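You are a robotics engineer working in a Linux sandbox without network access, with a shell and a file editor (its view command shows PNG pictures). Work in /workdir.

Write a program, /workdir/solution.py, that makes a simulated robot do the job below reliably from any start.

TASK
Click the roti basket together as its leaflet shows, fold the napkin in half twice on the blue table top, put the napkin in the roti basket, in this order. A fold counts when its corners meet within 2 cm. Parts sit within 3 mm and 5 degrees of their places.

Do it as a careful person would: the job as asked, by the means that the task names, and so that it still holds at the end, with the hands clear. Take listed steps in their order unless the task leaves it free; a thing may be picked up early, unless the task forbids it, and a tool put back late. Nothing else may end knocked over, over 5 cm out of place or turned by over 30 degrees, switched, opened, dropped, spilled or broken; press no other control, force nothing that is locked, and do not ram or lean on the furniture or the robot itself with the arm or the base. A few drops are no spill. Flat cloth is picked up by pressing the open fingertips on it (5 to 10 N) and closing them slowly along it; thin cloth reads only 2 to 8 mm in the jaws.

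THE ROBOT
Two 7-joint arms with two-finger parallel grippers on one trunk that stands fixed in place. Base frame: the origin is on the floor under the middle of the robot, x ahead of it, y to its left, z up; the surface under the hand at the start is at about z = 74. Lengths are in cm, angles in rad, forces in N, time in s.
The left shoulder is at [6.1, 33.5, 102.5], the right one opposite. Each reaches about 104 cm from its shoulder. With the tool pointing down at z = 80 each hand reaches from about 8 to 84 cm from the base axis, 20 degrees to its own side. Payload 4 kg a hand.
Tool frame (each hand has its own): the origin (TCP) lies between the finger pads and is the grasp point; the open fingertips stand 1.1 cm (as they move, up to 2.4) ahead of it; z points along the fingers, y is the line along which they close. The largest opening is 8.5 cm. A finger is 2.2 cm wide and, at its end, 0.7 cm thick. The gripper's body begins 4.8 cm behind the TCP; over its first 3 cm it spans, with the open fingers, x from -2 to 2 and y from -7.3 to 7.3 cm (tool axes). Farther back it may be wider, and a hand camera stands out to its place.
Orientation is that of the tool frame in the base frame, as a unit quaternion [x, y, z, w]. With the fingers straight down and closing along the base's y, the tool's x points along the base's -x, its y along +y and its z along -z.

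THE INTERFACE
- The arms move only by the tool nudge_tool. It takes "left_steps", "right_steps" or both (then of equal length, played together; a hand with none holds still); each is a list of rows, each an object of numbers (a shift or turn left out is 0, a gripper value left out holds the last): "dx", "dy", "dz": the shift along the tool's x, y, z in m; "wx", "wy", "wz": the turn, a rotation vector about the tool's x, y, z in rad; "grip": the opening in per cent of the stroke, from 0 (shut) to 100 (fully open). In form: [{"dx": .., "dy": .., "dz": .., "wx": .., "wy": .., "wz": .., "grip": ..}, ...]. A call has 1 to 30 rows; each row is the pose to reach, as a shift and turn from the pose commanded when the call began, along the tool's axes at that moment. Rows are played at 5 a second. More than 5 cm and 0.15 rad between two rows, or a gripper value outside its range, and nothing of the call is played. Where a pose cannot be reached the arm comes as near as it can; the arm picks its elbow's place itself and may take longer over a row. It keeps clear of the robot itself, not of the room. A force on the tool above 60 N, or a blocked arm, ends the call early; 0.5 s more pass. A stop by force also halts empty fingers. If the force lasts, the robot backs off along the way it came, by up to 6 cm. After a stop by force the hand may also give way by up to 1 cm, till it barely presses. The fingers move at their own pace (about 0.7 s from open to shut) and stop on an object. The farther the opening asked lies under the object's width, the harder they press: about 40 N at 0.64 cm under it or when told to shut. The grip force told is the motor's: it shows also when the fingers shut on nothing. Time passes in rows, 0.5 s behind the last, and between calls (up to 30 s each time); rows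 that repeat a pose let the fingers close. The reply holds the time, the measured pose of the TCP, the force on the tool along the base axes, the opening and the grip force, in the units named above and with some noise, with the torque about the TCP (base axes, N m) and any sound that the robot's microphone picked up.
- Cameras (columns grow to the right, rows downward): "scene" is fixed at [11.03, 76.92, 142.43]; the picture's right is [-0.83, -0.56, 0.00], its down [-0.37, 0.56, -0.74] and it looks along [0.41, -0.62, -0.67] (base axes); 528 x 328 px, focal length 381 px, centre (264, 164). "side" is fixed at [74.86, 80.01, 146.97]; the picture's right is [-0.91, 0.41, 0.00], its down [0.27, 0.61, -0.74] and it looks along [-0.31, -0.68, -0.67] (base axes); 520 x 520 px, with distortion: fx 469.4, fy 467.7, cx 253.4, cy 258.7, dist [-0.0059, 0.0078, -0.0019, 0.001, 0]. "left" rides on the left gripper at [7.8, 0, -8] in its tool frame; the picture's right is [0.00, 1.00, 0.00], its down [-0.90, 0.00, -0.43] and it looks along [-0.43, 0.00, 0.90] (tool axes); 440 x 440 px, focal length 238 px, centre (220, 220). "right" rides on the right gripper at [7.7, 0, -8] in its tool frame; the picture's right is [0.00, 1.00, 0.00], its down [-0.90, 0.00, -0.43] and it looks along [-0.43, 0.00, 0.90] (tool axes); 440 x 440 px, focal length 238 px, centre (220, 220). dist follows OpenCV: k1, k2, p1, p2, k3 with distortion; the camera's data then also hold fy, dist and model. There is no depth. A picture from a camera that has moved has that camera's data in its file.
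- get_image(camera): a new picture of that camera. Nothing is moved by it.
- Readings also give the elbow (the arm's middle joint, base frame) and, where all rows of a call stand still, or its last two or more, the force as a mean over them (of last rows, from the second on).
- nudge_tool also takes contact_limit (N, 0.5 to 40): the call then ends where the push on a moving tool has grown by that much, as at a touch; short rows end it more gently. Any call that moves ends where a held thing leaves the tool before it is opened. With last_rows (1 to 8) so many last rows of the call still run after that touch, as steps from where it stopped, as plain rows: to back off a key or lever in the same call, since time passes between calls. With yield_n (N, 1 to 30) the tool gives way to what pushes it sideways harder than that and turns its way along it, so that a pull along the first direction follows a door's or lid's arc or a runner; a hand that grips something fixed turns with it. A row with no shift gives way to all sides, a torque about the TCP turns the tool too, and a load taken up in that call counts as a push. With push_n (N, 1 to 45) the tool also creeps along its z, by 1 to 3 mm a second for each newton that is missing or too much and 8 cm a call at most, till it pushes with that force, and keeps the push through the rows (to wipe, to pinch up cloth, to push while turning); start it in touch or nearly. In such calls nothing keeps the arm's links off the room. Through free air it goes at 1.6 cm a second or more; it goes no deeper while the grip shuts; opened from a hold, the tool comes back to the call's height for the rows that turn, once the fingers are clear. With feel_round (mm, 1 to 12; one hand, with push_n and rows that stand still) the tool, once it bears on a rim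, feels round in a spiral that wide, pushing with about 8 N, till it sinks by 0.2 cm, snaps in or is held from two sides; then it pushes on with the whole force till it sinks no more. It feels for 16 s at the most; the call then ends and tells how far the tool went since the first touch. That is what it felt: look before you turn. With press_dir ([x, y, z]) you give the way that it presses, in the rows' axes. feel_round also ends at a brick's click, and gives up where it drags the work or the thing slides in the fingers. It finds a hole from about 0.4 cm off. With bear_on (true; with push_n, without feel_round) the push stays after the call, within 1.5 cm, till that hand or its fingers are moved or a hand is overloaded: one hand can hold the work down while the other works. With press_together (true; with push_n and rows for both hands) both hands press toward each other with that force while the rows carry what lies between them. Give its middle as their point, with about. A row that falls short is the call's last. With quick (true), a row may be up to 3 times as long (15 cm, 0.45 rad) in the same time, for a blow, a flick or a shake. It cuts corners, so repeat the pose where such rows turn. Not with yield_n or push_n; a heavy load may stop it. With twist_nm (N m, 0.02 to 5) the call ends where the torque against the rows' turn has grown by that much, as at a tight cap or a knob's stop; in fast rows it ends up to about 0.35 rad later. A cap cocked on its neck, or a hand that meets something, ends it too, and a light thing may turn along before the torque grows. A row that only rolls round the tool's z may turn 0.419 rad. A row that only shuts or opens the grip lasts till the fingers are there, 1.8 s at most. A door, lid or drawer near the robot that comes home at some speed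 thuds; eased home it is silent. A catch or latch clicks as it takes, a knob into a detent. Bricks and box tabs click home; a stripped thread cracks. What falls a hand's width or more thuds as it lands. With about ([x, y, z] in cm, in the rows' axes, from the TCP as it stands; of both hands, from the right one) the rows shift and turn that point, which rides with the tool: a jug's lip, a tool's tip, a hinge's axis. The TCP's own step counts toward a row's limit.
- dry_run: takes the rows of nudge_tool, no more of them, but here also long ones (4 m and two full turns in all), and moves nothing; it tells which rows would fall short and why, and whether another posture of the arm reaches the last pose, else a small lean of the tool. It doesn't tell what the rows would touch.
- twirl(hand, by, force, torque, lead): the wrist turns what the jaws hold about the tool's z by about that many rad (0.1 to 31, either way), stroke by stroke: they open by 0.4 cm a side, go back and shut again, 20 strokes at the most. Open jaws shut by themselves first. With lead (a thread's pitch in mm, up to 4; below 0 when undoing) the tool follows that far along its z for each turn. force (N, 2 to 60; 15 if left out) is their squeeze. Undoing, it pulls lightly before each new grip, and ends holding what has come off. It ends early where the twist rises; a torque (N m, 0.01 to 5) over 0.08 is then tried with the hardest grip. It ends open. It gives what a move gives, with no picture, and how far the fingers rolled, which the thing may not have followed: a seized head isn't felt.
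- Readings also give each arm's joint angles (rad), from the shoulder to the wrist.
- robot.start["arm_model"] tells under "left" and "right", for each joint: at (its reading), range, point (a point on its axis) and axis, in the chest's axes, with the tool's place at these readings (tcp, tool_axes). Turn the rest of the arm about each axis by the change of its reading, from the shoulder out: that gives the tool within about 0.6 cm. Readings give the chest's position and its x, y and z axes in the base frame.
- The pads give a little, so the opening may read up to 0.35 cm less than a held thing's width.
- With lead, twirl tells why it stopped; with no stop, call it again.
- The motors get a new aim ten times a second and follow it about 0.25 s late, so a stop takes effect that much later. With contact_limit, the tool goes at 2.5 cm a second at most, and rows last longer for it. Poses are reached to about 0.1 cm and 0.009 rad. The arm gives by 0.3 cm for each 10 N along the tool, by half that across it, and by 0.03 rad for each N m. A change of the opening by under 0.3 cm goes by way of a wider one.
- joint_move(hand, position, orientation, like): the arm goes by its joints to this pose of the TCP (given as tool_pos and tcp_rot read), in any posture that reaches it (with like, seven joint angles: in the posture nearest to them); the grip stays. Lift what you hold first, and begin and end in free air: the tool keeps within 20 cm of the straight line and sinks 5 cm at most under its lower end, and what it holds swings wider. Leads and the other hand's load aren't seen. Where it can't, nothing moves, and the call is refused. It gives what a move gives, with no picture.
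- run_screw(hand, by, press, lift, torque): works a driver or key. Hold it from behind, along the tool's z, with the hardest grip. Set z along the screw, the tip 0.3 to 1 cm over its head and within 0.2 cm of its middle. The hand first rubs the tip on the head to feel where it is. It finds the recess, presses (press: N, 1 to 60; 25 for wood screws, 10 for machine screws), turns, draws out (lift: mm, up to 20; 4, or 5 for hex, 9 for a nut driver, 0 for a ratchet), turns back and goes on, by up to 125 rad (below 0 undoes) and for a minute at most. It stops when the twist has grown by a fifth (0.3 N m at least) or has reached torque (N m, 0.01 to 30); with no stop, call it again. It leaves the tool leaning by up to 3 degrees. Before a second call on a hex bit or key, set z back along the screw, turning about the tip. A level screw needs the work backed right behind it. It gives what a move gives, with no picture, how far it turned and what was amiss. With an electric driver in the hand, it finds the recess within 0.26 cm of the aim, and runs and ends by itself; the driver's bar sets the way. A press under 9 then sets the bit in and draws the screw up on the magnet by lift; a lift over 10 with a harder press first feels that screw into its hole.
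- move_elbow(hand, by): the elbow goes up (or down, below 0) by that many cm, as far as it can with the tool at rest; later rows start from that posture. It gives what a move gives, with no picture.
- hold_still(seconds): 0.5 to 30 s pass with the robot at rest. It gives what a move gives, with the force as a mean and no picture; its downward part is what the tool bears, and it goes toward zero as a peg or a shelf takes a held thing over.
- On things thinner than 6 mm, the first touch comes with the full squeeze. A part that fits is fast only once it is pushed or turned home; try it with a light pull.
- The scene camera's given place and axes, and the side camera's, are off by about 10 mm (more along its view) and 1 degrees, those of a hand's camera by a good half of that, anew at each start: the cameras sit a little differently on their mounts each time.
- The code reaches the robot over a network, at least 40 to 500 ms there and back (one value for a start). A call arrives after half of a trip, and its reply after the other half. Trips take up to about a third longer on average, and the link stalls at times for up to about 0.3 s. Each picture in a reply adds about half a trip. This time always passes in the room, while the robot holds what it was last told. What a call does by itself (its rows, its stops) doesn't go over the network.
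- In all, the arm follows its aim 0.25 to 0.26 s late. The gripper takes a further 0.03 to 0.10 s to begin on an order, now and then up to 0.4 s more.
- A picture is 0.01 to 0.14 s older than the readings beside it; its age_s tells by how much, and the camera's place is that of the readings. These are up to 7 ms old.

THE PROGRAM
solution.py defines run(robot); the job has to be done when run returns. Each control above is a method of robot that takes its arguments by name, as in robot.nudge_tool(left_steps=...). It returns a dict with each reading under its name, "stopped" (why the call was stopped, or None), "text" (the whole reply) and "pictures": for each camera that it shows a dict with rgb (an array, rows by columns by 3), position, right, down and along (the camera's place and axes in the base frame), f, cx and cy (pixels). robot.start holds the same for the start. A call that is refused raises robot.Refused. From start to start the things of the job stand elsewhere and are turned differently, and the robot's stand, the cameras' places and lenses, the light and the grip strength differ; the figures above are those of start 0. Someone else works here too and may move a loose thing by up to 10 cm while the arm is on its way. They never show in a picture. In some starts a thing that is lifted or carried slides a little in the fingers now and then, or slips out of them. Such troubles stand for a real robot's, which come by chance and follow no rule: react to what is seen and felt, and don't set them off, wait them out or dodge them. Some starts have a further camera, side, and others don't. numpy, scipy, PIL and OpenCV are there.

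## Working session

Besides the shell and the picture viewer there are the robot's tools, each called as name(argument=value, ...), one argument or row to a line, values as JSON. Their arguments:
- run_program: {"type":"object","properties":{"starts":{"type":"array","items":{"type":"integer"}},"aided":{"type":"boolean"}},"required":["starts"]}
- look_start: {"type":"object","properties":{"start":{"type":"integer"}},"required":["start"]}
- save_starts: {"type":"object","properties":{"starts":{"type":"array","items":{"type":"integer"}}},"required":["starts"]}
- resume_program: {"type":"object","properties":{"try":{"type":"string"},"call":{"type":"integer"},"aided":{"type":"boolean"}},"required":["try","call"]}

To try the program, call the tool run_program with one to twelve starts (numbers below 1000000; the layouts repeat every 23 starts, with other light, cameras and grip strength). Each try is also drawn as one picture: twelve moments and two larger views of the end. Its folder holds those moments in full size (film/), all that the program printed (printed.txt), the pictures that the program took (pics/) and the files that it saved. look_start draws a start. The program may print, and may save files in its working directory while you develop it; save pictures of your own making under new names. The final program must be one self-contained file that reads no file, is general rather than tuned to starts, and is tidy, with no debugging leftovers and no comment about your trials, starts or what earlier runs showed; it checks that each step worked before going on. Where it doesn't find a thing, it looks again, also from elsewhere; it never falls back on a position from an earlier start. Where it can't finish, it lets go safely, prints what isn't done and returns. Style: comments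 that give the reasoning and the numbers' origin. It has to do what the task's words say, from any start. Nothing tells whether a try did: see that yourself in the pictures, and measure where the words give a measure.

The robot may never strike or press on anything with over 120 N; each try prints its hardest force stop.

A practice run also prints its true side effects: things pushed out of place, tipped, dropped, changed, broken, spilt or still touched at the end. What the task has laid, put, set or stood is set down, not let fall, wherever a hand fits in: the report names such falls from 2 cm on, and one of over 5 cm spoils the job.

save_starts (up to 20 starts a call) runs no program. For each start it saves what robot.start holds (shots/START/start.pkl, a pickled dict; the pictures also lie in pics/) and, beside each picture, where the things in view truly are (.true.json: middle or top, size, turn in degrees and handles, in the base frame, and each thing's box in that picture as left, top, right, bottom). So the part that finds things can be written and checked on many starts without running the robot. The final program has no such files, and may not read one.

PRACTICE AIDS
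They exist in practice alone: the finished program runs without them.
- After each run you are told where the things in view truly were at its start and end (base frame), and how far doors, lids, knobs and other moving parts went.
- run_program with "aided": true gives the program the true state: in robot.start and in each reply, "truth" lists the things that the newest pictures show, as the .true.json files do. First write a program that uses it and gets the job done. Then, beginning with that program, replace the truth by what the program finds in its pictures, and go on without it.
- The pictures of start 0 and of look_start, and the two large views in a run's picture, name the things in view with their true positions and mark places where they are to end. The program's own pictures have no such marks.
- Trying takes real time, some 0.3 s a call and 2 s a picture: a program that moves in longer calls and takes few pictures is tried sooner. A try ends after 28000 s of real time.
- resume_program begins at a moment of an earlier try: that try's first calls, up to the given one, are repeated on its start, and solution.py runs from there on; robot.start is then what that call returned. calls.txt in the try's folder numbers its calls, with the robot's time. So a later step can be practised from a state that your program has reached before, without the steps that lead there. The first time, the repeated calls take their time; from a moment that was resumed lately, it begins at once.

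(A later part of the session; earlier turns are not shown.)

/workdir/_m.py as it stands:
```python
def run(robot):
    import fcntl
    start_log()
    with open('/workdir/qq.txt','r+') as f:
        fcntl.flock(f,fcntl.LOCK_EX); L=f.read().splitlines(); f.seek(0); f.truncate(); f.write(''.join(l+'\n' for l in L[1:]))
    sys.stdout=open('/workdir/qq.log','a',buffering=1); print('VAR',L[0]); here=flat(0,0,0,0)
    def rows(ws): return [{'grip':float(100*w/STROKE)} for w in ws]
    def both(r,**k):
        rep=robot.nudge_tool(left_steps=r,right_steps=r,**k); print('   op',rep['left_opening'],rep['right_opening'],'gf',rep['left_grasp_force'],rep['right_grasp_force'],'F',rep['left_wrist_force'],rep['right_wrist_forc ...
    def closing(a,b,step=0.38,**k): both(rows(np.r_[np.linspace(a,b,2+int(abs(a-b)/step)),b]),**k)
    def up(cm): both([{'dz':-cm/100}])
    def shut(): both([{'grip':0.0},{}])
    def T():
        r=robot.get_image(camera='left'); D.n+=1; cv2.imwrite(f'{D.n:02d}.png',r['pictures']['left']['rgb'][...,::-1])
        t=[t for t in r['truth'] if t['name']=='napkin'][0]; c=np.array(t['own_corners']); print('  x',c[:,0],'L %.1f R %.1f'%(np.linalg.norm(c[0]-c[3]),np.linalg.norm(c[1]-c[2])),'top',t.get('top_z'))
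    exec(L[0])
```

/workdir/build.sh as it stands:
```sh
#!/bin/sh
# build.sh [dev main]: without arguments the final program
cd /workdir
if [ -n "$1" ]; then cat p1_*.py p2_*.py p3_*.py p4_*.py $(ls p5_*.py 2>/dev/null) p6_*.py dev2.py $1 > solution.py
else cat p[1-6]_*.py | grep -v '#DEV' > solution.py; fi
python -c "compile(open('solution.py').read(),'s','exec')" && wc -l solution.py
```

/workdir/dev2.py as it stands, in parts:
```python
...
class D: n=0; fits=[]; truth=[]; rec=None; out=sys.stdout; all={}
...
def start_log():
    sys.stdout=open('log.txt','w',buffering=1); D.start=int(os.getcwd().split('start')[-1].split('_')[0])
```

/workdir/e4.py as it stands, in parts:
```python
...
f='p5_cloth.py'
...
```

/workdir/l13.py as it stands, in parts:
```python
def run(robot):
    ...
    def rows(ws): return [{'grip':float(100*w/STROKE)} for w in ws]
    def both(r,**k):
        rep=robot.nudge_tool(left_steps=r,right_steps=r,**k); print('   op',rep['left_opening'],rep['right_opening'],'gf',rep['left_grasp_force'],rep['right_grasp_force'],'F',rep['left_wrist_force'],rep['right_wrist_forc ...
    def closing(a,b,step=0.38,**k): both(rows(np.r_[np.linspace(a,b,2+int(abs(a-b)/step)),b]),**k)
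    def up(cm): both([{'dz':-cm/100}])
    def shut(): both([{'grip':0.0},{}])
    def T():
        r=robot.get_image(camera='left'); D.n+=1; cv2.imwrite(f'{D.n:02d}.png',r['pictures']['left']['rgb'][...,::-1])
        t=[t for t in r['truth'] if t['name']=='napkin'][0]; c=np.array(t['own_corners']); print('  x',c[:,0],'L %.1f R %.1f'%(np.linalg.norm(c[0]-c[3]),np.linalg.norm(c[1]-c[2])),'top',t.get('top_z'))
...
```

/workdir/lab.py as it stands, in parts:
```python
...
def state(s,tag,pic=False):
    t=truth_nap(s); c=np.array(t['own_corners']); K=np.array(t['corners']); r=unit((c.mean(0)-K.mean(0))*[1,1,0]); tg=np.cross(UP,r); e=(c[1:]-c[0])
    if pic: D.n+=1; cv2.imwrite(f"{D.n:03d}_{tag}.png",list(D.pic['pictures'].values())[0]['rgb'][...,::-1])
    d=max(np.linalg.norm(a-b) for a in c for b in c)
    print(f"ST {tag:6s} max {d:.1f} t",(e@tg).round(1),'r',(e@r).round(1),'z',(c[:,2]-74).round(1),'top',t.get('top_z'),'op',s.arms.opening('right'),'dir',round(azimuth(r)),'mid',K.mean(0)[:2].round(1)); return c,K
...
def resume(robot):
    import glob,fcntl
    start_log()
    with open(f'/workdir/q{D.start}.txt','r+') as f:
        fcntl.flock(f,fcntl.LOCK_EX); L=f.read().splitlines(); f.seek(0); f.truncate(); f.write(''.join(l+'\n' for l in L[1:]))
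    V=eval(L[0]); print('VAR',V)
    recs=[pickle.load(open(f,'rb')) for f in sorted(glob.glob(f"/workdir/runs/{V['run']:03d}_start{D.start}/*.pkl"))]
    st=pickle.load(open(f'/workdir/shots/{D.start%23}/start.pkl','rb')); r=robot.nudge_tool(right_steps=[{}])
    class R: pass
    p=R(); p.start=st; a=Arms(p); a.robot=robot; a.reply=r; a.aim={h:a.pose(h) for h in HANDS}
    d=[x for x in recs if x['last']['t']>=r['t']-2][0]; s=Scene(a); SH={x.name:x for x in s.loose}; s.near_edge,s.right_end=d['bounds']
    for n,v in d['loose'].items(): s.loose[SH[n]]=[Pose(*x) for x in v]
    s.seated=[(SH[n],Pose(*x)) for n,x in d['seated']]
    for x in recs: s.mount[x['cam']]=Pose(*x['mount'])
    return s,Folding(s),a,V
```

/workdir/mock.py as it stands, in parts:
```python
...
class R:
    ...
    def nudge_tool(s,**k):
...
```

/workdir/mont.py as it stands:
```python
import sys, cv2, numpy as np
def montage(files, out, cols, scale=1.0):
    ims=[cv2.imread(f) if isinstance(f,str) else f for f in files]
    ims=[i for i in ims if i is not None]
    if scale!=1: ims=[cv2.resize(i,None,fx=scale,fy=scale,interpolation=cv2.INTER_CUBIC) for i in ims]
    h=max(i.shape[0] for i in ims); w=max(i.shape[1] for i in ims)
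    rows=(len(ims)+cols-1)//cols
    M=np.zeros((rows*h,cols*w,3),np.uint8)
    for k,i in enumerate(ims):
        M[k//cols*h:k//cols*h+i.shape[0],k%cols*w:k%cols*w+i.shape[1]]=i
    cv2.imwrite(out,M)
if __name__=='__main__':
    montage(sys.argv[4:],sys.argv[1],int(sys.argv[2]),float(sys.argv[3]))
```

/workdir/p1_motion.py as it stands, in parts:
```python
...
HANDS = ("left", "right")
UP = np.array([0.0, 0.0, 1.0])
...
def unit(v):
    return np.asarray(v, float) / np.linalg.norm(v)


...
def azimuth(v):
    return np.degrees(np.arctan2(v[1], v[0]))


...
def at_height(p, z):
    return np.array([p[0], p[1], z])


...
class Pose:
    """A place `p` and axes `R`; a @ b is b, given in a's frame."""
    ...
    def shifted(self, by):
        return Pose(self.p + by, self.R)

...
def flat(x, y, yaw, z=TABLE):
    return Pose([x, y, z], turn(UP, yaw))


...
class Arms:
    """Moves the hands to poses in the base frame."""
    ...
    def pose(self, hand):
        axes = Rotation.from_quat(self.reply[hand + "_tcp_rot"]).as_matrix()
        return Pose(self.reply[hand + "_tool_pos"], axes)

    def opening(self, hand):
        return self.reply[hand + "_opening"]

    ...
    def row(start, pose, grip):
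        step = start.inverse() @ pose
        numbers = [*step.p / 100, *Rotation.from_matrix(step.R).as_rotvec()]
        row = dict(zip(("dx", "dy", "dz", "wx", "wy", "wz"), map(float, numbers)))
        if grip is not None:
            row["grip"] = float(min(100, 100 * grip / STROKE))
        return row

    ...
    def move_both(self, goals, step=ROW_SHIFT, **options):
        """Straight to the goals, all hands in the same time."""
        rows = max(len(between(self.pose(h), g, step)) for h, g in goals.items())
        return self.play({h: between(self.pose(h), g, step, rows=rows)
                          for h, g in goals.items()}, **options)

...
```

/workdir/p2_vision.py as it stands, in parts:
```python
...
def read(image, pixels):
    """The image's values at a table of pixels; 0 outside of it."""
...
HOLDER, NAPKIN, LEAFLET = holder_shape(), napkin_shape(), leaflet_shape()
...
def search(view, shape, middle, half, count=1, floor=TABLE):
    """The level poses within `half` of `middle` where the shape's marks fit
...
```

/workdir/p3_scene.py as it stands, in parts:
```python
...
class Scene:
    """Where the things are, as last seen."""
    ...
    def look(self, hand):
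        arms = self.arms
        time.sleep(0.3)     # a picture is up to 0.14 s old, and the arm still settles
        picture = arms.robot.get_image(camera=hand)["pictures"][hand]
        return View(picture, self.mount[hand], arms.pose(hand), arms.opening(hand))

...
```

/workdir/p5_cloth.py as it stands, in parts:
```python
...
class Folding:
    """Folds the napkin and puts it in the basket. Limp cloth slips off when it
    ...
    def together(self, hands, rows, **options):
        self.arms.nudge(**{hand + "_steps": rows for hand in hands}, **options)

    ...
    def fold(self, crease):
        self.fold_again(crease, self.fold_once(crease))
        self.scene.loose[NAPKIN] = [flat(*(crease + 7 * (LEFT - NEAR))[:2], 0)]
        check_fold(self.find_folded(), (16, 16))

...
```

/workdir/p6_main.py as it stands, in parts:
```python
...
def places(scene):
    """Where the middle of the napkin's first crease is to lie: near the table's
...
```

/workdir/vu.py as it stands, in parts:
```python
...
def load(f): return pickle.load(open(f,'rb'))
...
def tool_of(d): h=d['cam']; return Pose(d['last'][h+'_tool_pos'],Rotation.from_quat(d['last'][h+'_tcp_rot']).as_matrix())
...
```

```bash
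cd /workdir; cut -c1-150 qq.log; for r in 061 062 063; do tail -n +41 runs/${r}_start8/calls.txt | awk '{printf "%s ",$2}'; echo; done
```

```text
VAR up(0.35); both([{'grip':float(100*w/STROKE),'dz':-0.00005*k} for k,w in enumerate(np.r_[np.linspace(2.3,0,8)[1:],0],1)]); T(); shut(); T()
   op 2.19 2.17 gf 0.1 0.4 F [1.2, -0.9, 2.4] [0.3, 0.6, 1.1] z 76.51 76.53 
   op 0.15 0.17 gf 33.9 33.8 F [0.7, 0.0, 2.7] [-0.4, 0.2, -1.0] z 76.53 76.59 
  x [41.2 42.9 70.1 66.1] L 24.9 R 27.2 top 75.6
   op 0.15 0.17 gf 33.3 33.8 F [0.4, -0.3, 2.4] [-0.6, -0.3, 0.6] z 76.53 76.59 
  x [41.2 42.9 70.1 66.1] L 24.9 R 27.2 top 75.6
VAR up(0.35); both(rows([1.53,0.77,0])); T(); shut(); T()
   op 2.19 2.17 gf 0.1 0.4 F [1.2, -1.0, 2.5] [0.2, 0.7, 1.1] z 76.51 76.53 
   op 0.16 0.16 gf 30.9 33.3 F [0.2, -0.2, 2.7] [-0.4, 0.1, -1.0] z 76.54 76.58 
  x [41.2 43.  70.2 66.1] L 24.9 R 27.3 top 75.5
   op 0.16 0.16 gf 31.6 33.3 F [0.1, -0.5, 2.1] [-0.5, -0.4, -0.1] z 76.54 76.58 
  x [41.2 43.  70.2 66.1] L 24.9 R 27.3 top 75.5
VAR both([{'grip':float(100*w/STROKE),'dz':-0.0004*k} for k,w in enumerate(np.r_[np.linspace(2.3,0,8)[1:],0],1)]); T(); shut(); T()
   op 0.17 0.22 gf 33.6 34.0 F [0.8, -1.5, 2.8] [0.6, 1.8, 0.2] z 76.52 76.52 
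  x [41.5 43.2 70.1 67.5] L 26.0 R 26.9 top 75.6
   op 0.17 0.22 gf 34.1 33.8 F [1.1, -0.8, 2.7] [-0.5, 1.1, -0.7] z 76.52 76.52 
  x [41.5 43.2 70.1 67.5] L 26.0 R 26.9 top 75.6
88.0 88.9 110.8 110.9 112.0 112.2 
88.0 88.9 100.0 100.1 101.2 101.4 
88.0 101.2 101.3 102.4 102.5 
```

```bash
cd /workdir; : > qq.log; sed -i "s/print('   op',/print('   t',rep['t'],'op',/" l13.py; sh build.sh l13.py; cat > qq.txt <<'E'
up(0.35); both(rows(np.r_[np.linspace(2.3,0,8)[1:],0]),push_n=1); T(); shut(); T()
both(rows(np.r_[np.linspace(2.3,0,8)[1:],0]),push_n=1); T(); shut(); T()
up(0.35); shut(); T()
E
```

```text
2232 solution.py
```

resume_program(
  try="058_start8",
  call=41,
  aided=true,
)

```text
start 8: the program ran to its end; ended at 113 s after 5 calls; force stops 0; side effects: roti cloth is still touched; picture: runs/064_start8/film.png
truly, at the start (base frame, cm): roti basket middle [55.3, -37.9, 76.2], turned -90.0 degrees; steam grid middle [51.8, 19.1, 74.8], turned -90.0 degrees; steam grid middle [46.5, 36.4, 74.8], turned -9.0 degrees; basket handle middle [68.0, 33.7, 77.2], turned -90.0 degrees; rim trim middle [39.8, -34.9, 74.6], turned 95.0 degrees; basket handle middle [68.0, 26.8, 77.2], turned -90.0 degrees; rim trim middle [81.1, -35.7, 74.6], turned 75.0 degrees; napkin middle [56.2, -6.4, 74.0], its own corners [[39.5, 8.2, 74.1], [41.7, -22.0, 74.1], [72.0, -20.4, 74.2], [69.8, 9.8, 74.1]], 100% lying open; blue table top top [70.0, -6.7, 74.0], turned -90.0 degrees; roti basket top [55.3, -37.9, 75.2], turned -90.0 degrees; roti basket leaflet middle [87.4, -4.2, 87.3], turned -87.0 degrees
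truly, at the end (base frame, cm): roti basket middle [55.3, -37.9, 76.2], turned -90.0 degrees; steam grid middle [51.8, 19.1, 74.8], turned -90.0 degrees; steam grid middle [46.5, 36.4, 74.8], turned -9.0 degrees; basket handle middle [68.0, 33.7, 77.2], turned -90.0 degrees; rim trim middle [39.8, -34.9, 74.6], turned 95.0 degrees; basket handle middle [68.0, 26.8, 77.2], turned -90.0 degrees; rim trim middle [81.1, -35.7, 74.6], turned 75.0 degrees; napkin middle [56.1, -6.3, 74.1], its own corners [[41.1, 8.4, 74.1], [43.1, -21.8, 74.1], [70.2, -20.5, 74.2], [68.1, 9.7, 74.1]], 91% lying open; blue table top top [70.0, -6.7, 74.0], turned -90.0 degrees; roti basket leaflet middle [87.4, -4.2, 87.3], turned -87.0 degrees
```

resume_program(
  try="058_start8",
  call=41,
  aided=true,
)

```text
start 8: the program ran to its end; ended at 103 s after 4 calls; force stops 0; side effects: roti cloth is still touched; picture: runs/065_start8/film.png
truly, at the start (base frame, cm): roti basket middle [55.3, -37.9, 76.2], turned -90.0 degrees; steam grid middle [51.8, 19.1, 74.8], turned -90.0 degrees; steam grid middle [46.5, 36.4, 74.8], turned -9.0 degrees; basket handle middle [68.0, 33.7, 77.2], turned -90.0 degrees; rim trim middle [39.8, -34.9, 74.6], turned 95.0 degrees; basket handle middle [68.0, 26.8, 77.2], turned -90.0 degrees; rim trim middle [81.1, -35.7, 74.6], turned 75.0 degrees; napkin middle [56.2, -6.4, 74.0], its own corners [[39.5, 8.2, 74.1], [41.7, -22.0, 74.1], [72.0, -20.4, 74.2], [69.8, 9.8, 74.1]], 100% lying open; blue table top top [70.0, -6.7, 74.0], turned -90.0 degrees; roti basket top [55.3, -37.9, 75.2], turned -90.0 degrees; roti basket leaflet middle [87.4, -4.2, 87.3], turned -87.0 degrees
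truly, at the end (base frame, cm): roti basket middle [55.3, -37.9, 76.2], turned -90.0 degrees; steam grid middle [51.8, 19.1, 74.8], turned -90.0 degrees; steam grid middle [46.5, 36.4, 74.8], turned -9.0 degrees; basket handle middle [68.0, 33.7, 77.2], turned -90.0 degrees; rim trim middle [39.8, -34.9, 74.6], turned 95.0 degrees; basket handle middle [68.0, 26.8, 77.2], turned -90.0 degrees; rim trim middle [81.1, -35.7, 74.6], turned 75.0 degrees; napkin middle [55.7, -6.3, 74.2], its own corners [[41.2, 8.7, 74.1], [42.9, -21.6, 74.1], [70.1, -20.2, 74.1], [65.2, 9.4, 74.1]], 89% lying open; blue table top top [70.0, -6.7, 74.0], turned -90.0 degrees; roti basket leaflet middle [87.4, -4.2, 87.3], turned -87.0 degrees
```

resume_program(
  try="058_start8",
  call=41,
  aided=true,
)

```text
start 8: the program ran to its end; ended at 91 s after 3 calls; force stops 0; side effects: roti cloth is still touched; picture: runs/066_start8/film.png
truly, at the start (base frame, cm): roti basket middle [55.3, -37.9, 76.2], turned -90.0 degrees; steam grid middle [51.8, 19.1, 74.8], turned -90.0 degrees; steam grid middle [46.5, 36.4, 74.8], turned -9.0 degrees; basket handle middle [68.0, 33.7, 77.2], turned -90.0 degrees; rim trim middle [39.8, -34.9, 74.6], turned 95.0 degrees; basket handle middle [68.0, 26.8, 77.2], turned -90.0 degrees; rim trim middle [81.1, -35.7, 74.6], turned 75.0 degrees; napkin middle [56.2, -6.4, 74.0], its own corners [[39.5, 8.2, 74.1], [41.7, -22.0, 74.1], [72.0, -20.4, 74.2], [69.8, 9.8, 74.1]], 100% lying open; blue table top top [70.0, -6.7, 74.0], turned -90.0 degrees; roti basket top [55.3, -37.9, 75.2], turned -90.0 degrees; roti basket leaflet middle [87.4, -4.2, 87.3], turned -87.0 degrees
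truly, at the end (base frame, cm): roti basket middle [55.3, -37.9, 76.2], turned -90.0 degrees; steam grid middle [51.8, 19.1, 74.8], turned -90.0 degrees; steam grid middle [46.5, 36.4, 74.8], turned -9.0 degrees; basket handle middle [68.0, 33.7, 77.2], turned -90.0 degrees; rim trim middle [39.8, -34.9, 74.6], turned 95.0 degrees; basket handle middle [68.0, 26.8, 77.2], turned -90.0 degrees; rim trim middle [81.1, -35.7, 74.6], turned 75.0 degrees; napkin middle [55.7, -6.1, 74.2], its own corners [[41.2, 8.7, 74.1], [42.9, -21.6, 74.1], [70.2, -20.0, 74.2], [65.8, 9.8, 74.1]], 91% lying open; blue table top top [70.0, -6.7, 74.0], turned -90.0 degrees; roti basket leaflet middle [87.4, -4.2, 87.3], turned -87.0 degrees
```

```bash
cd /workdir; cut -c1-150 qq.log
```

```text
VAR up(0.35); both(rows(np.r_[np.linspace(2.3,0,8)[1:],0]),push_n=1); T(); shut(); T()
   t 88.9 op 2.19 2.17 gf 0.1 0.4 F [1.2, -1.0, 2.5] [0.2, 0.7, 1.1] z 76.51 76.53 
   t 111.2 op 0.16 0.2 gf 33.5 33.3 F [0.2, 0.9, 2.3] [-0.3, -0.1, -0.5] z 76.53 76.54 
  x [41.1 43.2 70.2 68.1] L 27.0 R 27.0 top 75.5
   t 112.4 op 0.16 0.2 gf 34.2 33.3 F [0.3, 0.5, 1.9] [-0.5, -0.7, 0.1] z 76.53 76.54 
  x [41.1 43.2 70.2 68.1] L 27.0 R 27.0 top 75.5
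VAR both(rows(np.r_[np.linspace(2.3,0,8)[1:],0]),push_n=1); T(); shut(); T()
   t 100.9 op 0.16 0.2 gf 33.5 33.4 F [-0.9, -0.4, 0.8] [0.0, 1.0, 2.7] z 76.62 76.52 
  x [41.2 42.9 70.1 65.2] L 24.0 R 27.2 top 75.8
   t 102.2 op 0.16 0.2 gf 33.5 33.8 F [-0.4, -1.1, 1.1] [0.2, 0.8, 2.3] z 76.62 76.52 
  x [41.2 42.9 70.1 65.2] L 24.0 R 27.2 top 75.8
VAR up(0.35); shut(); T()
   t 88.9 op 2.19 2.17 gf 0.1 0.4 F [1.2, -1.0, 2.5] [0.2, 0.7, 1.1] z 76.51 76.53 
   t 90.8 op 0.16 0.2 gf 33.5 33.3 F [0.2, -0.2, 2.8] [-0.4, 0.5, -1.0] z 76.53 76.58 
  x [41.2 42.9 70.2 65.8] L 24.6 R 27.3 top 75.5
```

```bash
cd /workdir; : > qq.log; cat > l14.py <<'E'
def run(robot):
    import fcntl,glob
    start_log()
    with open('/workdir/qq.txt','r+') as f:
        fcntl.flock(f,fcntl.LOCK_EX); L=f.read().splitlines(); f.seek(0); f.truncate(); f.write(''.join(l+'\n' for l in L[1:]))
    sys.stdout=open('/workdir/qq.log','a',buffering=1); print('VAR',L[0]); here=flat(0,0,0,0)
    run_no,code=L[0].split(':',1)
    recs=[pickle.load(open(f,'rb')) for f in sorted(glob.glob(f"/workdir/runs/{run_no}_start{D.start}/*.pkl"))]
    st=pickle.load(open(f'/workdir/shots/{D.start%23}/start.pkl','rb')); r=robot.nudge_tool(right_steps=[{}])
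    class R: pass
    p=R(); p.start=st; a=Arms(p); a.robot=robot; a.reply=r; a.aim={h:a.pose(h) for h in HANDS}
    d=[x for x in recs if x['last']['t']<=r['t']][-1]; s=Scene(a); SH={x.name:x for x in s.loose}; s.near_edge,s.right_end=d['bounds']; a.wall=s.right_end
    for n,v in d['loose'].items(): s.loose[SH[n]]=[Pose(*x) for x in v]
    s.seated=[(SH[n],Pose(*x)) for n,x in d['seated']]
    for x in recs: s.mount[x['cam']]=Pose(*x['mount'])
    F=Folding(s)
    def T(tag='t'):
        for h in HANDS: s.look(h,tag)
        t=[t for t in D.truth if t['name']=='napkin'][0]; c=np.array(t['own_corners']); print(' ',tag,'x',c[:,0],'L %.1f R %.1f'%(np.linalg.norm(c[0]-c[3]),np.linalg.norm(c[1]-c[2])),'top',t.get('top_z'),[a.opening(h) for h in HANDS],a.reply['t'])
    def closing(x,y): return [a.row(here,here,w) for w in np.r_[np.linspace(x,y,2+int(abs(x-y)/0.38))[1:],y]]
    def unpinch(w=5.5,f=5):
        F.together(HANDS,[a.row(here,here,0.9)]); F.together(HANDS,[{}]*6,push_n=f); F.together(HANDS,closing(0.9,w),push_n=f)
        a.move_both({h:a.pose(h).shifted(2*UP) for h in HANDS},1.5)
    def crease():
        if s.loose[HOLDER]: return places(s)[0]
        m=s.loose[NAPKIN][0].p; return np.array([max(m[0]-14,s.near_edge+6),max(m[1],-4),74.])
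    def go_on():
        l,r=[at_height(a.pose(h).p,74.1) for h in HANDS]
        F.take_middle=lambda:((l+r)/2,azimuth(l-r),np.full(2,np.linalg.norm(l-r)/2)); F.fold(crease()); state(F,'flat')
    exec(code.replace('\\n','\n'),{**globals(),**locals()})
E
cat lab.py l14.py > _m.py; sh build.sh _m.py; grep -n "542.4 s" runs/055_start627/calls.txt; grep -n "427.4 s" runs/053_start507/calls.txt;  grep -n "405.8 s" runs/057_start661/calls.txt; cat > qq.txt <<'E'
058: T('post'); go_on()
055: T('post'); unpinch(); T('un'); F.fold(crease()); state(F,'flat')
E
```

```text
2277 solution.py
269:269 542.4 s nudge_tool
205:205 427.4 s nudge_tool
204:204 405.8 s nudge_tool
205:205 405.8 s get_image
```

resume_program(
  try="058_start8",
  call=44,
  aided=true,
)

```text
start 8: the program crashed; ended at 113 s after 1 calls; force stops 0; side effects: roti cloth is still touched; picture: runs/067_start8/film.png
truly, at the start (base frame, cm): roti basket middle [55.3, -37.9, 76.2], turned -90.0 degrees; steam grid middle [51.8, 19.1, 74.8], turned -90.0 degrees; steam grid middle [46.5, 36.4, 74.8], turned -9.0 degrees; basket handle middle [68.0, 33.7, 77.2], turned -90.0 degrees; rim trim middle [39.8, -34.9, 74.6], turned 95.0 degrees; basket handle middle [68.0, 26.8, 77.2], turned -90.0 degrees; rim trim middle [81.1, -35.7, 74.6], turned 75.0 degrees; napkin middle [56.2, -6.4, 74.0], its own corners [[39.5, 8.2, 74.1], [41.7, -22.0, 74.1], [72.0, -20.4, 74.2], [69.8, 9.8, 74.1]], 100% lying open; blue table top top [70.0, -6.7, 74.0], turned -90.0 degrees; roti basket top [55.3, -37.9, 75.2], turned -90.0 degrees; roti basket leaflet middle [87.4, -4.2, 87.3], turned -87.0 degrees
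truly, at the end (base frame, cm): roti basket middle [55.3, -37.9, 76.2], turned -90.0 degrees; steam grid middle [51.8, 19.1, 74.8], turned -90.0 degrees; steam grid middle [46.5, 36.4, 74.8], turned -9.0 degrees; basket handle middle [68.0, 33.7, 77.2], turned -90.0 degrees; rim trim middle [39.8, -34.9, 74.6], turned 95.0 degrees; basket handle middle [68.0, 26.8, 77.2], turned -90.0 degrees; rim trim middle [81.1, -35.7, 74.6], turned 75.0 degrees; napkin middle [55.8, -6.2, 74.2], its own corners [[41.2, 8.5, 74.1], [43.3, -21.8, 74.1], [70.2, -19.9, 74.2], [66.0, 9.9, 74.1]], 89% lying open; blue table top top [70.0, -6.7, 74.0], turned -90.0 degrees; roti basket leaflet middle [87.4, -4.2, 87.3], turned -87.0 degrees
Traceback (most recent call last):
  File "solution.py", line 2277, in run
    exec(code.replace('\\n','\n'),{**globals(),**locals()})
    ~~~~^^^^^^^^^^^^^^^^^^^^^^^^^^^^^^^^^^^^^^^^^^^^^^^^^^^
  File "<string>", line 1
    T('post'); go_on()
IndentationError: unexpected indent
```

```bash
cd /workdir; cut -c1-190 qq.log | grep -v EDGE | awk 'NR<7 || /ST|fold2/'
```

```text
VAR 058: T('post'); go_on()
```

```bash
cd /workdir; : > qq.log; sed -i "s/exec(code.replace/exec(code.strip().replace/" l14.py; cat lab.py l14.py > _m.py; sh build.sh _m.py; cat > qq.txt <<'E'
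058: T('post'); go_on()
055: T('post'); unpinch(); T('un'); F.fold(crease()); state(F,'flat')
E
```

```text
2277 solution.py
```

resume_program(
  try="058_start8",
  call=44,
  aided=true,
)

```text
start 8: the program crashed; ended at 129 s after 9 calls; force stops 0; side effects: roti cloth is still touched; picture: runs/068_start8/film.png
truly, at the start (base frame, cm): roti basket middle [55.3, -37.9, 76.2], turned -90.0 degrees; steam grid middle [51.8, 19.1, 74.8], turned -90.0 degrees; steam grid middle [46.5, 36.4, 74.8], turned -9.0 degrees; basket handle middle [68.0, 33.7, 77.2], turned -90.0 degrees; rim trim middle [39.8, -34.9, 74.6], turned 95.0 degrees; basket handle middle [68.0, 26.8, 77.2], turned -90.0 degrees; rim trim middle [81.1, -35.7, 74.6], turned 75.0 degrees; napkin middle [56.2, -6.4, 74.0], its own corners [[39.5, 8.2, 74.1], [41.7, -22.0, 74.1], [72.0, -20.4, 74.2], [69.8, 9.8, 74.1]], 100% lying open; blue table top top [70.0, -6.7, 74.0], turned -90.0 degrees; roti basket top [55.3, -37.9, 75.2], turned -90.0 degrees; roti basket leaflet middle [87.4, -4.2, 87.3], turned -87.0 degrees
truly, at the end (base frame, cm): roti basket middle [55.3, -37.9, 76.2], turned -90.0 degrees; steam grid middle [51.8, 19.1, 74.8], turned -90.0 degrees; steam grid middle [46.5, 36.4, 74.8], turned -9.0 degrees; basket handle middle [68.0, 33.7, 77.2], turned -90.0 degrees; rim trim middle [39.8, -34.9, 74.6], turned 95.0 degrees; basket handle middle [68.0, 26.8, 77.2], turned -90.0 degrees; rim trim middle [81.1, -35.7, 74.6], turned 75.0 degrees; napkin middle [47.9, -3.7, 74.2], its own corners [[52.4, 13.0, 74.1], [55.1, -17.1, 74.1], [55.3, -19.3, 74.1], [55.6, 10.8, 74.1]], 54% lying open; blue table top top [70.0, -6.7, 74.0],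 turned -90.0 degrees; roti basket top [55.3, -37.9, 75.2], turned -90.0 degrees
Traceback (most recent call last):
  File "solution.py", line 2277, in run
    exec(code.strip().replace('\\n','\n'),{**globals(),**locals()})
    ~~~~^^^^^^^^^^^^^^^^^^^^^^^^^^^^^^^^^^^^^^^^^^^^^^^^^^^^^^^^^^^
  File "<string>", line 1, in <module>
  File "solution.py", line 2276, in go_on
    F.take_middle=lambda:((l+r)/2,azimuth(l-r),np.full(2,np.linalg.norm(l-r)/2)); F.fold(crease()); state(F,'flat')
                                                                                  ~~~~~~^^^^^^^^^^
  File "solution.py", line 1982, in fold
    self.fold_again(crease, self.fold_once(crease))
                            ~~~~~~~~~~~~~~^^^^^^^^
  File "solution.py", line 2119, in <lambda>
    old=getattr(cls,name); setattr(cls,name,lambda s,*a,**k:f(old,s,*a,**k))
                                                            ~^^^^^^^^^^^^^^
  File "solution.py", line 2208, in _
    def _(old,s,*a): r=old(s,*a); nap(s,'fold1'); return r
                       ~~~^^^^^^
  File "solution.py", line 1923, in fold_once
    draw([(*hanging, 90, 0.1), (*crease[:2], middle[2] + 0.6, 90, 0.1)], 0.85)
    ~~~~^^^^^^^^^^^^^^^^^^^^^^^^^^^^^^^^^^^^^^^^^^^^^^^^^^^^^^^^^^^^^^^^^^^^^^
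  File "solution.py", line 1917, in draw
    self.carry({hand: [pose[hand] for pose in poses] for hand in HANDS})
    ~~~~~~~~~~^^^^^^^^^^^^^^^^^^^^^^^^^^^^^^^^^^^^^^^^^^^^^^^^^^^^^^^^^^
  File "solution.py", line 2119, in <lambda>
    old=getattr(cls,name); setattr(cls,name,lambda s,*a,**k:f(old,s,*a,**k))
                                                            ~^^^^^^^^^^^^^^
  File "solution.py", line 2213, in _
    try: old(s,paths)
         ~~~^^^^^^^^^
  File "solution.py", line 1821, in carry
    self.check_hold(paths)
    ~~~~~~~~~~~~~~~^^^^^^^
  File "solution.py", line 1816, in check_hold
    raise Mishap("the fingers have no hold of the napkin")
<run_path>.Mishap: the fingers have no hold of the napkin
```

resume_program(
  try="055_start627",
  call=269,
  aided=true,
)

```text
start 627: the program crashed; ended at 562 s after 12 calls; force stops 0; side effects: none; picture: runs/069_start627/film.png
truly, at the start (base frame, cm): roti basket middle [63.1, -21.2, 76.2], turned -89.0 degrees; steam grid middle [52.8, 29.9, 74.8], turned -79.0 degrees; steam grid middle [57.0, 48.5, 74.8], turned -105.0 degrees; basket handle middle [73.0, 43.8, 77.2], turned -90.0 degrees; rim trim middle [47.2, -29.8, 74.6], turned -109.0 degrees; basket handle middle [73.0, 36.8, 77.2], turned -90.0 degrees; rim trim middle [78.6, -22.8, 74.6], turned 103.0 degrees; napkin middle [66.8, 5.3, 74.0], its own corners [[50.6, 20.5, 74.1], [51.7, -9.7, 74.1], [82.0, -9.3, 74.2], [81.0, 21.0, 74.1]], 100% lying open; blue table top top [75.0, 3.3, 74.0], turned -90.0 degrees; roti basket top [63.1, -21.2, 75.2], turned -89.0 degrees
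truly, at the end (base frame, cm): roti basket middle [57.9, -31.9, 76.2], turned -140.0 degrees; steam grid middle [54.0, -35.3, 75.2], turned -140.0 degrees; steam grid middle [61.6, -28.5, 75.2], turned 41.0 degrees; basket handle middle [49.6, -39.0, 80.0], turned -140.0 degrees; rim trim middle [51.4, -24.2, 78.3], turned -140.0 degrees; basket handle middle [66.3, -24.9, 80.0], turned -140.0 degrees; rim trim middle [64.5, -39.7, 78.3], turned 40.0 degrees; napkin middle [66.3, 5.3, 74.1], its own corners [[50.6, 20.5, 74.1], [52.0, -9.8, 74.1], [79.7, -9.8, 74.2], [80.6, 20.4, 74.1]], 97% lying open; blue table top top [75.0, 3.3, 74.0], turned -90.0 degrees; roti basket top [57.9, -31.9, 75.2], turned -140.0 degrees; roti basket leaflet middle [95.7, 1.4, 87.3], turned -93.0 degrees
Traceback (most recent call last):
  File "solution.py", line 2277, in run
    exec(code.strip().replace('\\n','\n'),{**globals(),**locals()})
    ~~~~^^^^^^^^^^^^^^^^^^^^^^^^^^^^^^^^^^^^^^^^^^^^^^^^^^^^^^^^^^^
  File "<string>", line 1, in <module>
  File "solution.py", line 1982, in fold
    self.fold_again(crease, self.fold_once(crease))
                            ~~~~~~~~~~~~~~^^^^^^^^
  File "solution.py", line 2119, in <lambda>
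    old=getattr(cls,name); setattr(cls,name,lambda s,*a,**k:f(old,s,*a,**k))
                                                            ~^^^^^^^^^^^^^^
  File "solution.py", line 2208, in _
    def _(old,s,*a): r=old(s,*a); nap(s,'fold1'); return r
                       ~~~^^^^^^
  File "solution.py", line 1908, in fold_once
    middle, yaw, reaches = self.retried(self.take_middle)
                           ~~~~~~~~~~~~^^^^^^^^^^^^^^^^^^
  File "solution.py", line 1829, in retried
    return take()
  File "solution.py", line 1891, in take_middle
    view, middle, left, right = self.middle_line()
                                ~~~~~~~~~~~~~~~~^^
  File "solution.py", line 2119, in <lambda>
    old=getattr(cls,name); setattr(cls,name,lambda s,*a,**k:f(old,s,*a,**k))
                                                            ~^^^^^^^^^^^^^^
  File "solution.py", line 2201, in _
    v,m,l,r=old(s); c=np.array([t for t in D.truth if t['name']=='napkin'][0]['own_corners']) if D.truth else None
            ~~~^^^
  File "solution.py", line 1873, in middle_line
    raise Trouble("the napkin does not lie flat")
<run_path>.Trouble: the napkin does not lie flat
```

```bash
cd /workdir; cut -c1-190 qq.log | grep -v "EDGE" | awk '/NAP carry/{n++; if(n>2) next} /VAR/{n=0} {print}'; ls -d runs/06[89]*
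```

```text
VAR 058: T('post'); go_on()
  post x [41.2 43.3 70.2 66. ] L 24.8 R 27.0 top 75.5 [0.17, 0.16] 112.9
NAP carry 118.0 [[61.7, 12.7, 79.0], [61.7, -17.5, 77.4], [62.6, -18.9, 77.4], [62.5, 10.2, 76.4]] top 92.4 d [ 3.69  1.66 30.24 29.12 31.65 27.73] op [0.17, 0.16]
NAP carry 129.2 [[52.4, 13.0, 74.1], [55.1, -17.1, 74.1], [55.3, -19.3, 74.1], [55.6, 10.8, 74.1]] top 76.2 d [ 3.88  2.21 30.22 30.1  32.43 27.9 ] op [0.09, 0.16]
VAR 055: T('post'); unpinch(); T('un'); F.fold(crease()); state(F,'flat')
  post x [52.5 53.6 79.1 79.2] L 26.7 R 25.5 top 75.5 [0.14, 0.13] 543.4
  un x [50.6 52.  79.7 80.6] L 30.0 R 27.7 top 75.6 [5.42, 5.53] 552.1
runs/068_start8
runs/069_start627
```

```bash
cd /workdir; python mont.py v.png 3 1.2 runs/069_start627/002_post_r.png runs/069_start627/004_un_r.png runs/069_start627/005_look_down_r.png
```

```text
(no output)
```

View /workdir/v.png

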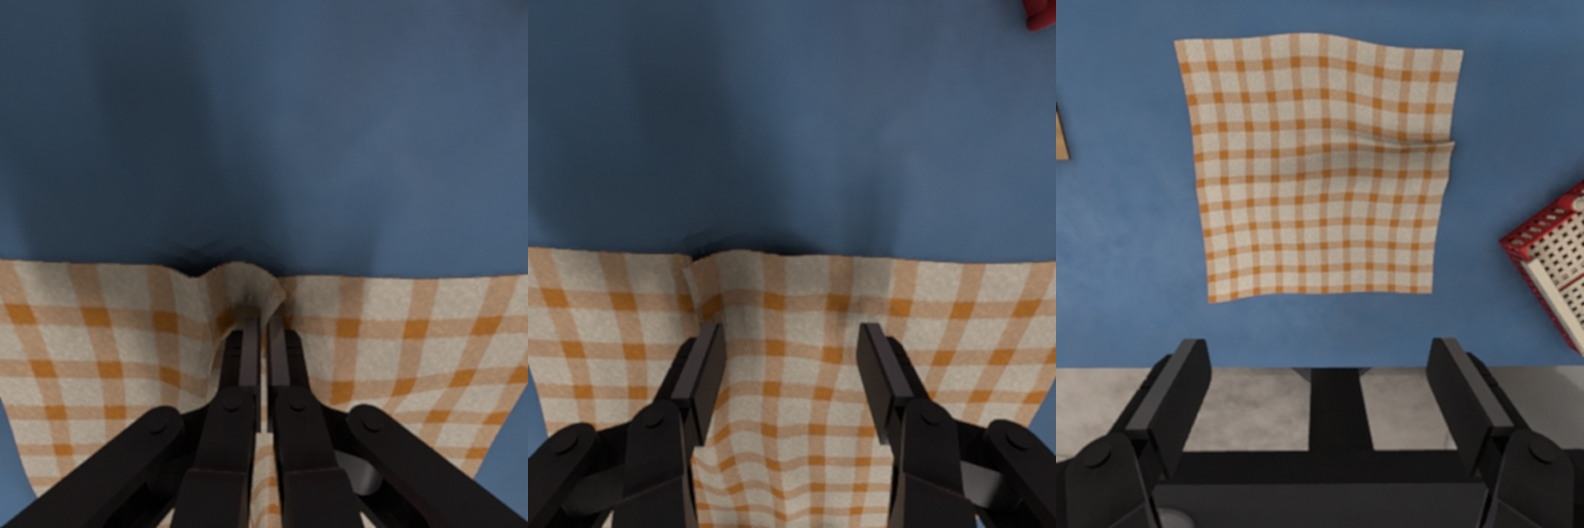

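```bash
cd /workdir; cat > t74.py <<'E'
exec(open('vu.py').read())
import re,ast
rows=[]
for run in sorted(glob.glob('runs/05[2-8]_start*')):
    try: L=open(run+'/log.txt').read().splitlines()
    except: continue
    M=[l for l in L if l.startswith('== napkin')]
    if not M: continue
    lab='058' in run
    fs=sorted(glob.glob(run+'/*look_down_r.pkl'))
    N=[l for l in L if l.startswith('NAP pinch')]
    if lab:
        P=[l for l in L if l.startswith('PIN 0 ')][0].split(); dr=np.array([float(P[i]) for i in(14,15,17,18)])
        dl,dr_=[load(glob.glob(run+f'/*_pre0_{h}.pkl')[0]) for h in 'lr']; l,r=tool_of(dl).p,tool_of(dr_).p
        c=np.array([t for t in dl['truth'] if t['name']=='napkin'][0]['own_corners'])
    else:
        if not N: continue
        t0=float(N[0].split()[2]); d=[d for d in map(load,fs) if d['last']['t']<t0][-1]
        c=np.array([t for t in d['truth'] if t['name']=='napkin'][0]['own_corners'])
        v=[np.array(x.split(),float) for x in re.findall(r'\[([^\]]*)\]',M[0])]; m,l,r=v[:3]
        p=np.array(ast.literal_eval(re.search(r'\[\[.*?\]\]',N[0]).group(0)))
    ey=unit((c[0]+c[3]-c[1]-c[2])*[1,1,0]); ex=np.cross(ey,UP)
    if not lab: dr=((p-c)@ex)[[0,3,1,2]]*[1,-1,1,-1]
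    el,er=l-(c[0]+c[3])/2,r-(c[1]+c[2])/2
    rows.append((max(dr[:2].sum(),dr[2:].sum()),run[5:],dr,np.array([el@ex,el@ey,er@ex,er@ey]),azimuth(ey)))
rows.sort(key=lambda r:-r[0])
for r in rows[:10]: print(r[1],r[2],'pos',r[3],round(r[4],1))
X=np.array([r[3] for r in rows]); print(len(rows),X.mean(0),X.std(0)); Dd=np.array([r[2] for r in rows[6:]]); print(Dd.mean(0),Dd.std(0),Dd.max(0))
E
python t74.py
```

```text
058_start8 [1.7 3.8 1.6 1.8] pos [-0.3  -4.35 -0.35  3.21] 94.2
055_start627 [1.9  1.82 1.9  3.02] pos [ 0.19 -4.15 -0.15  3.07] 92.0
053_start507 [1.8  1.82 2.99 1.84] pos [ 0.39 -4.11  1.01  3.04] 92.4
057_start661 [2.01 2.3  1.81 1.79] pos [ 0.26 -3.97  0.06  3.26] 92.6
057_start660 [2.18 1.93 1.59 1.52] pos [ 0.45 -3.9   0.09  3.19] 85.1
057_start652 [2.02 2.   1.71 1.9 ] pos [ 0.41 -4.15 -0.02  3.15] 94.3
057_start658 [1.91 2.1  1.51 2.  ] pos [ 0.32 -4.02 -0.06  3.2 ] 92.6
054_start620 [2.11 1.9  1.61 1.69] pos [ 0.33 -3.98 -0.03  3.19] 92.6
054_start624 [2.01 1.99 1.8  1.69] pos [ 0.36 -4.06 -0.07  3.14] 92.5
055_start630 [2.   2.   1.9  1.49] pos [ 0.52 -4.13  0.12  3.01] 92.6
71 [ 0.27 -4.1   0.01  3.08] [0.16 0.26 0.17 0.13]
[1.74 1.97 1.73 1.64] [0.2  0.2  0.2  0.18] [2.4  2.39 2.19 2.1 ]
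```

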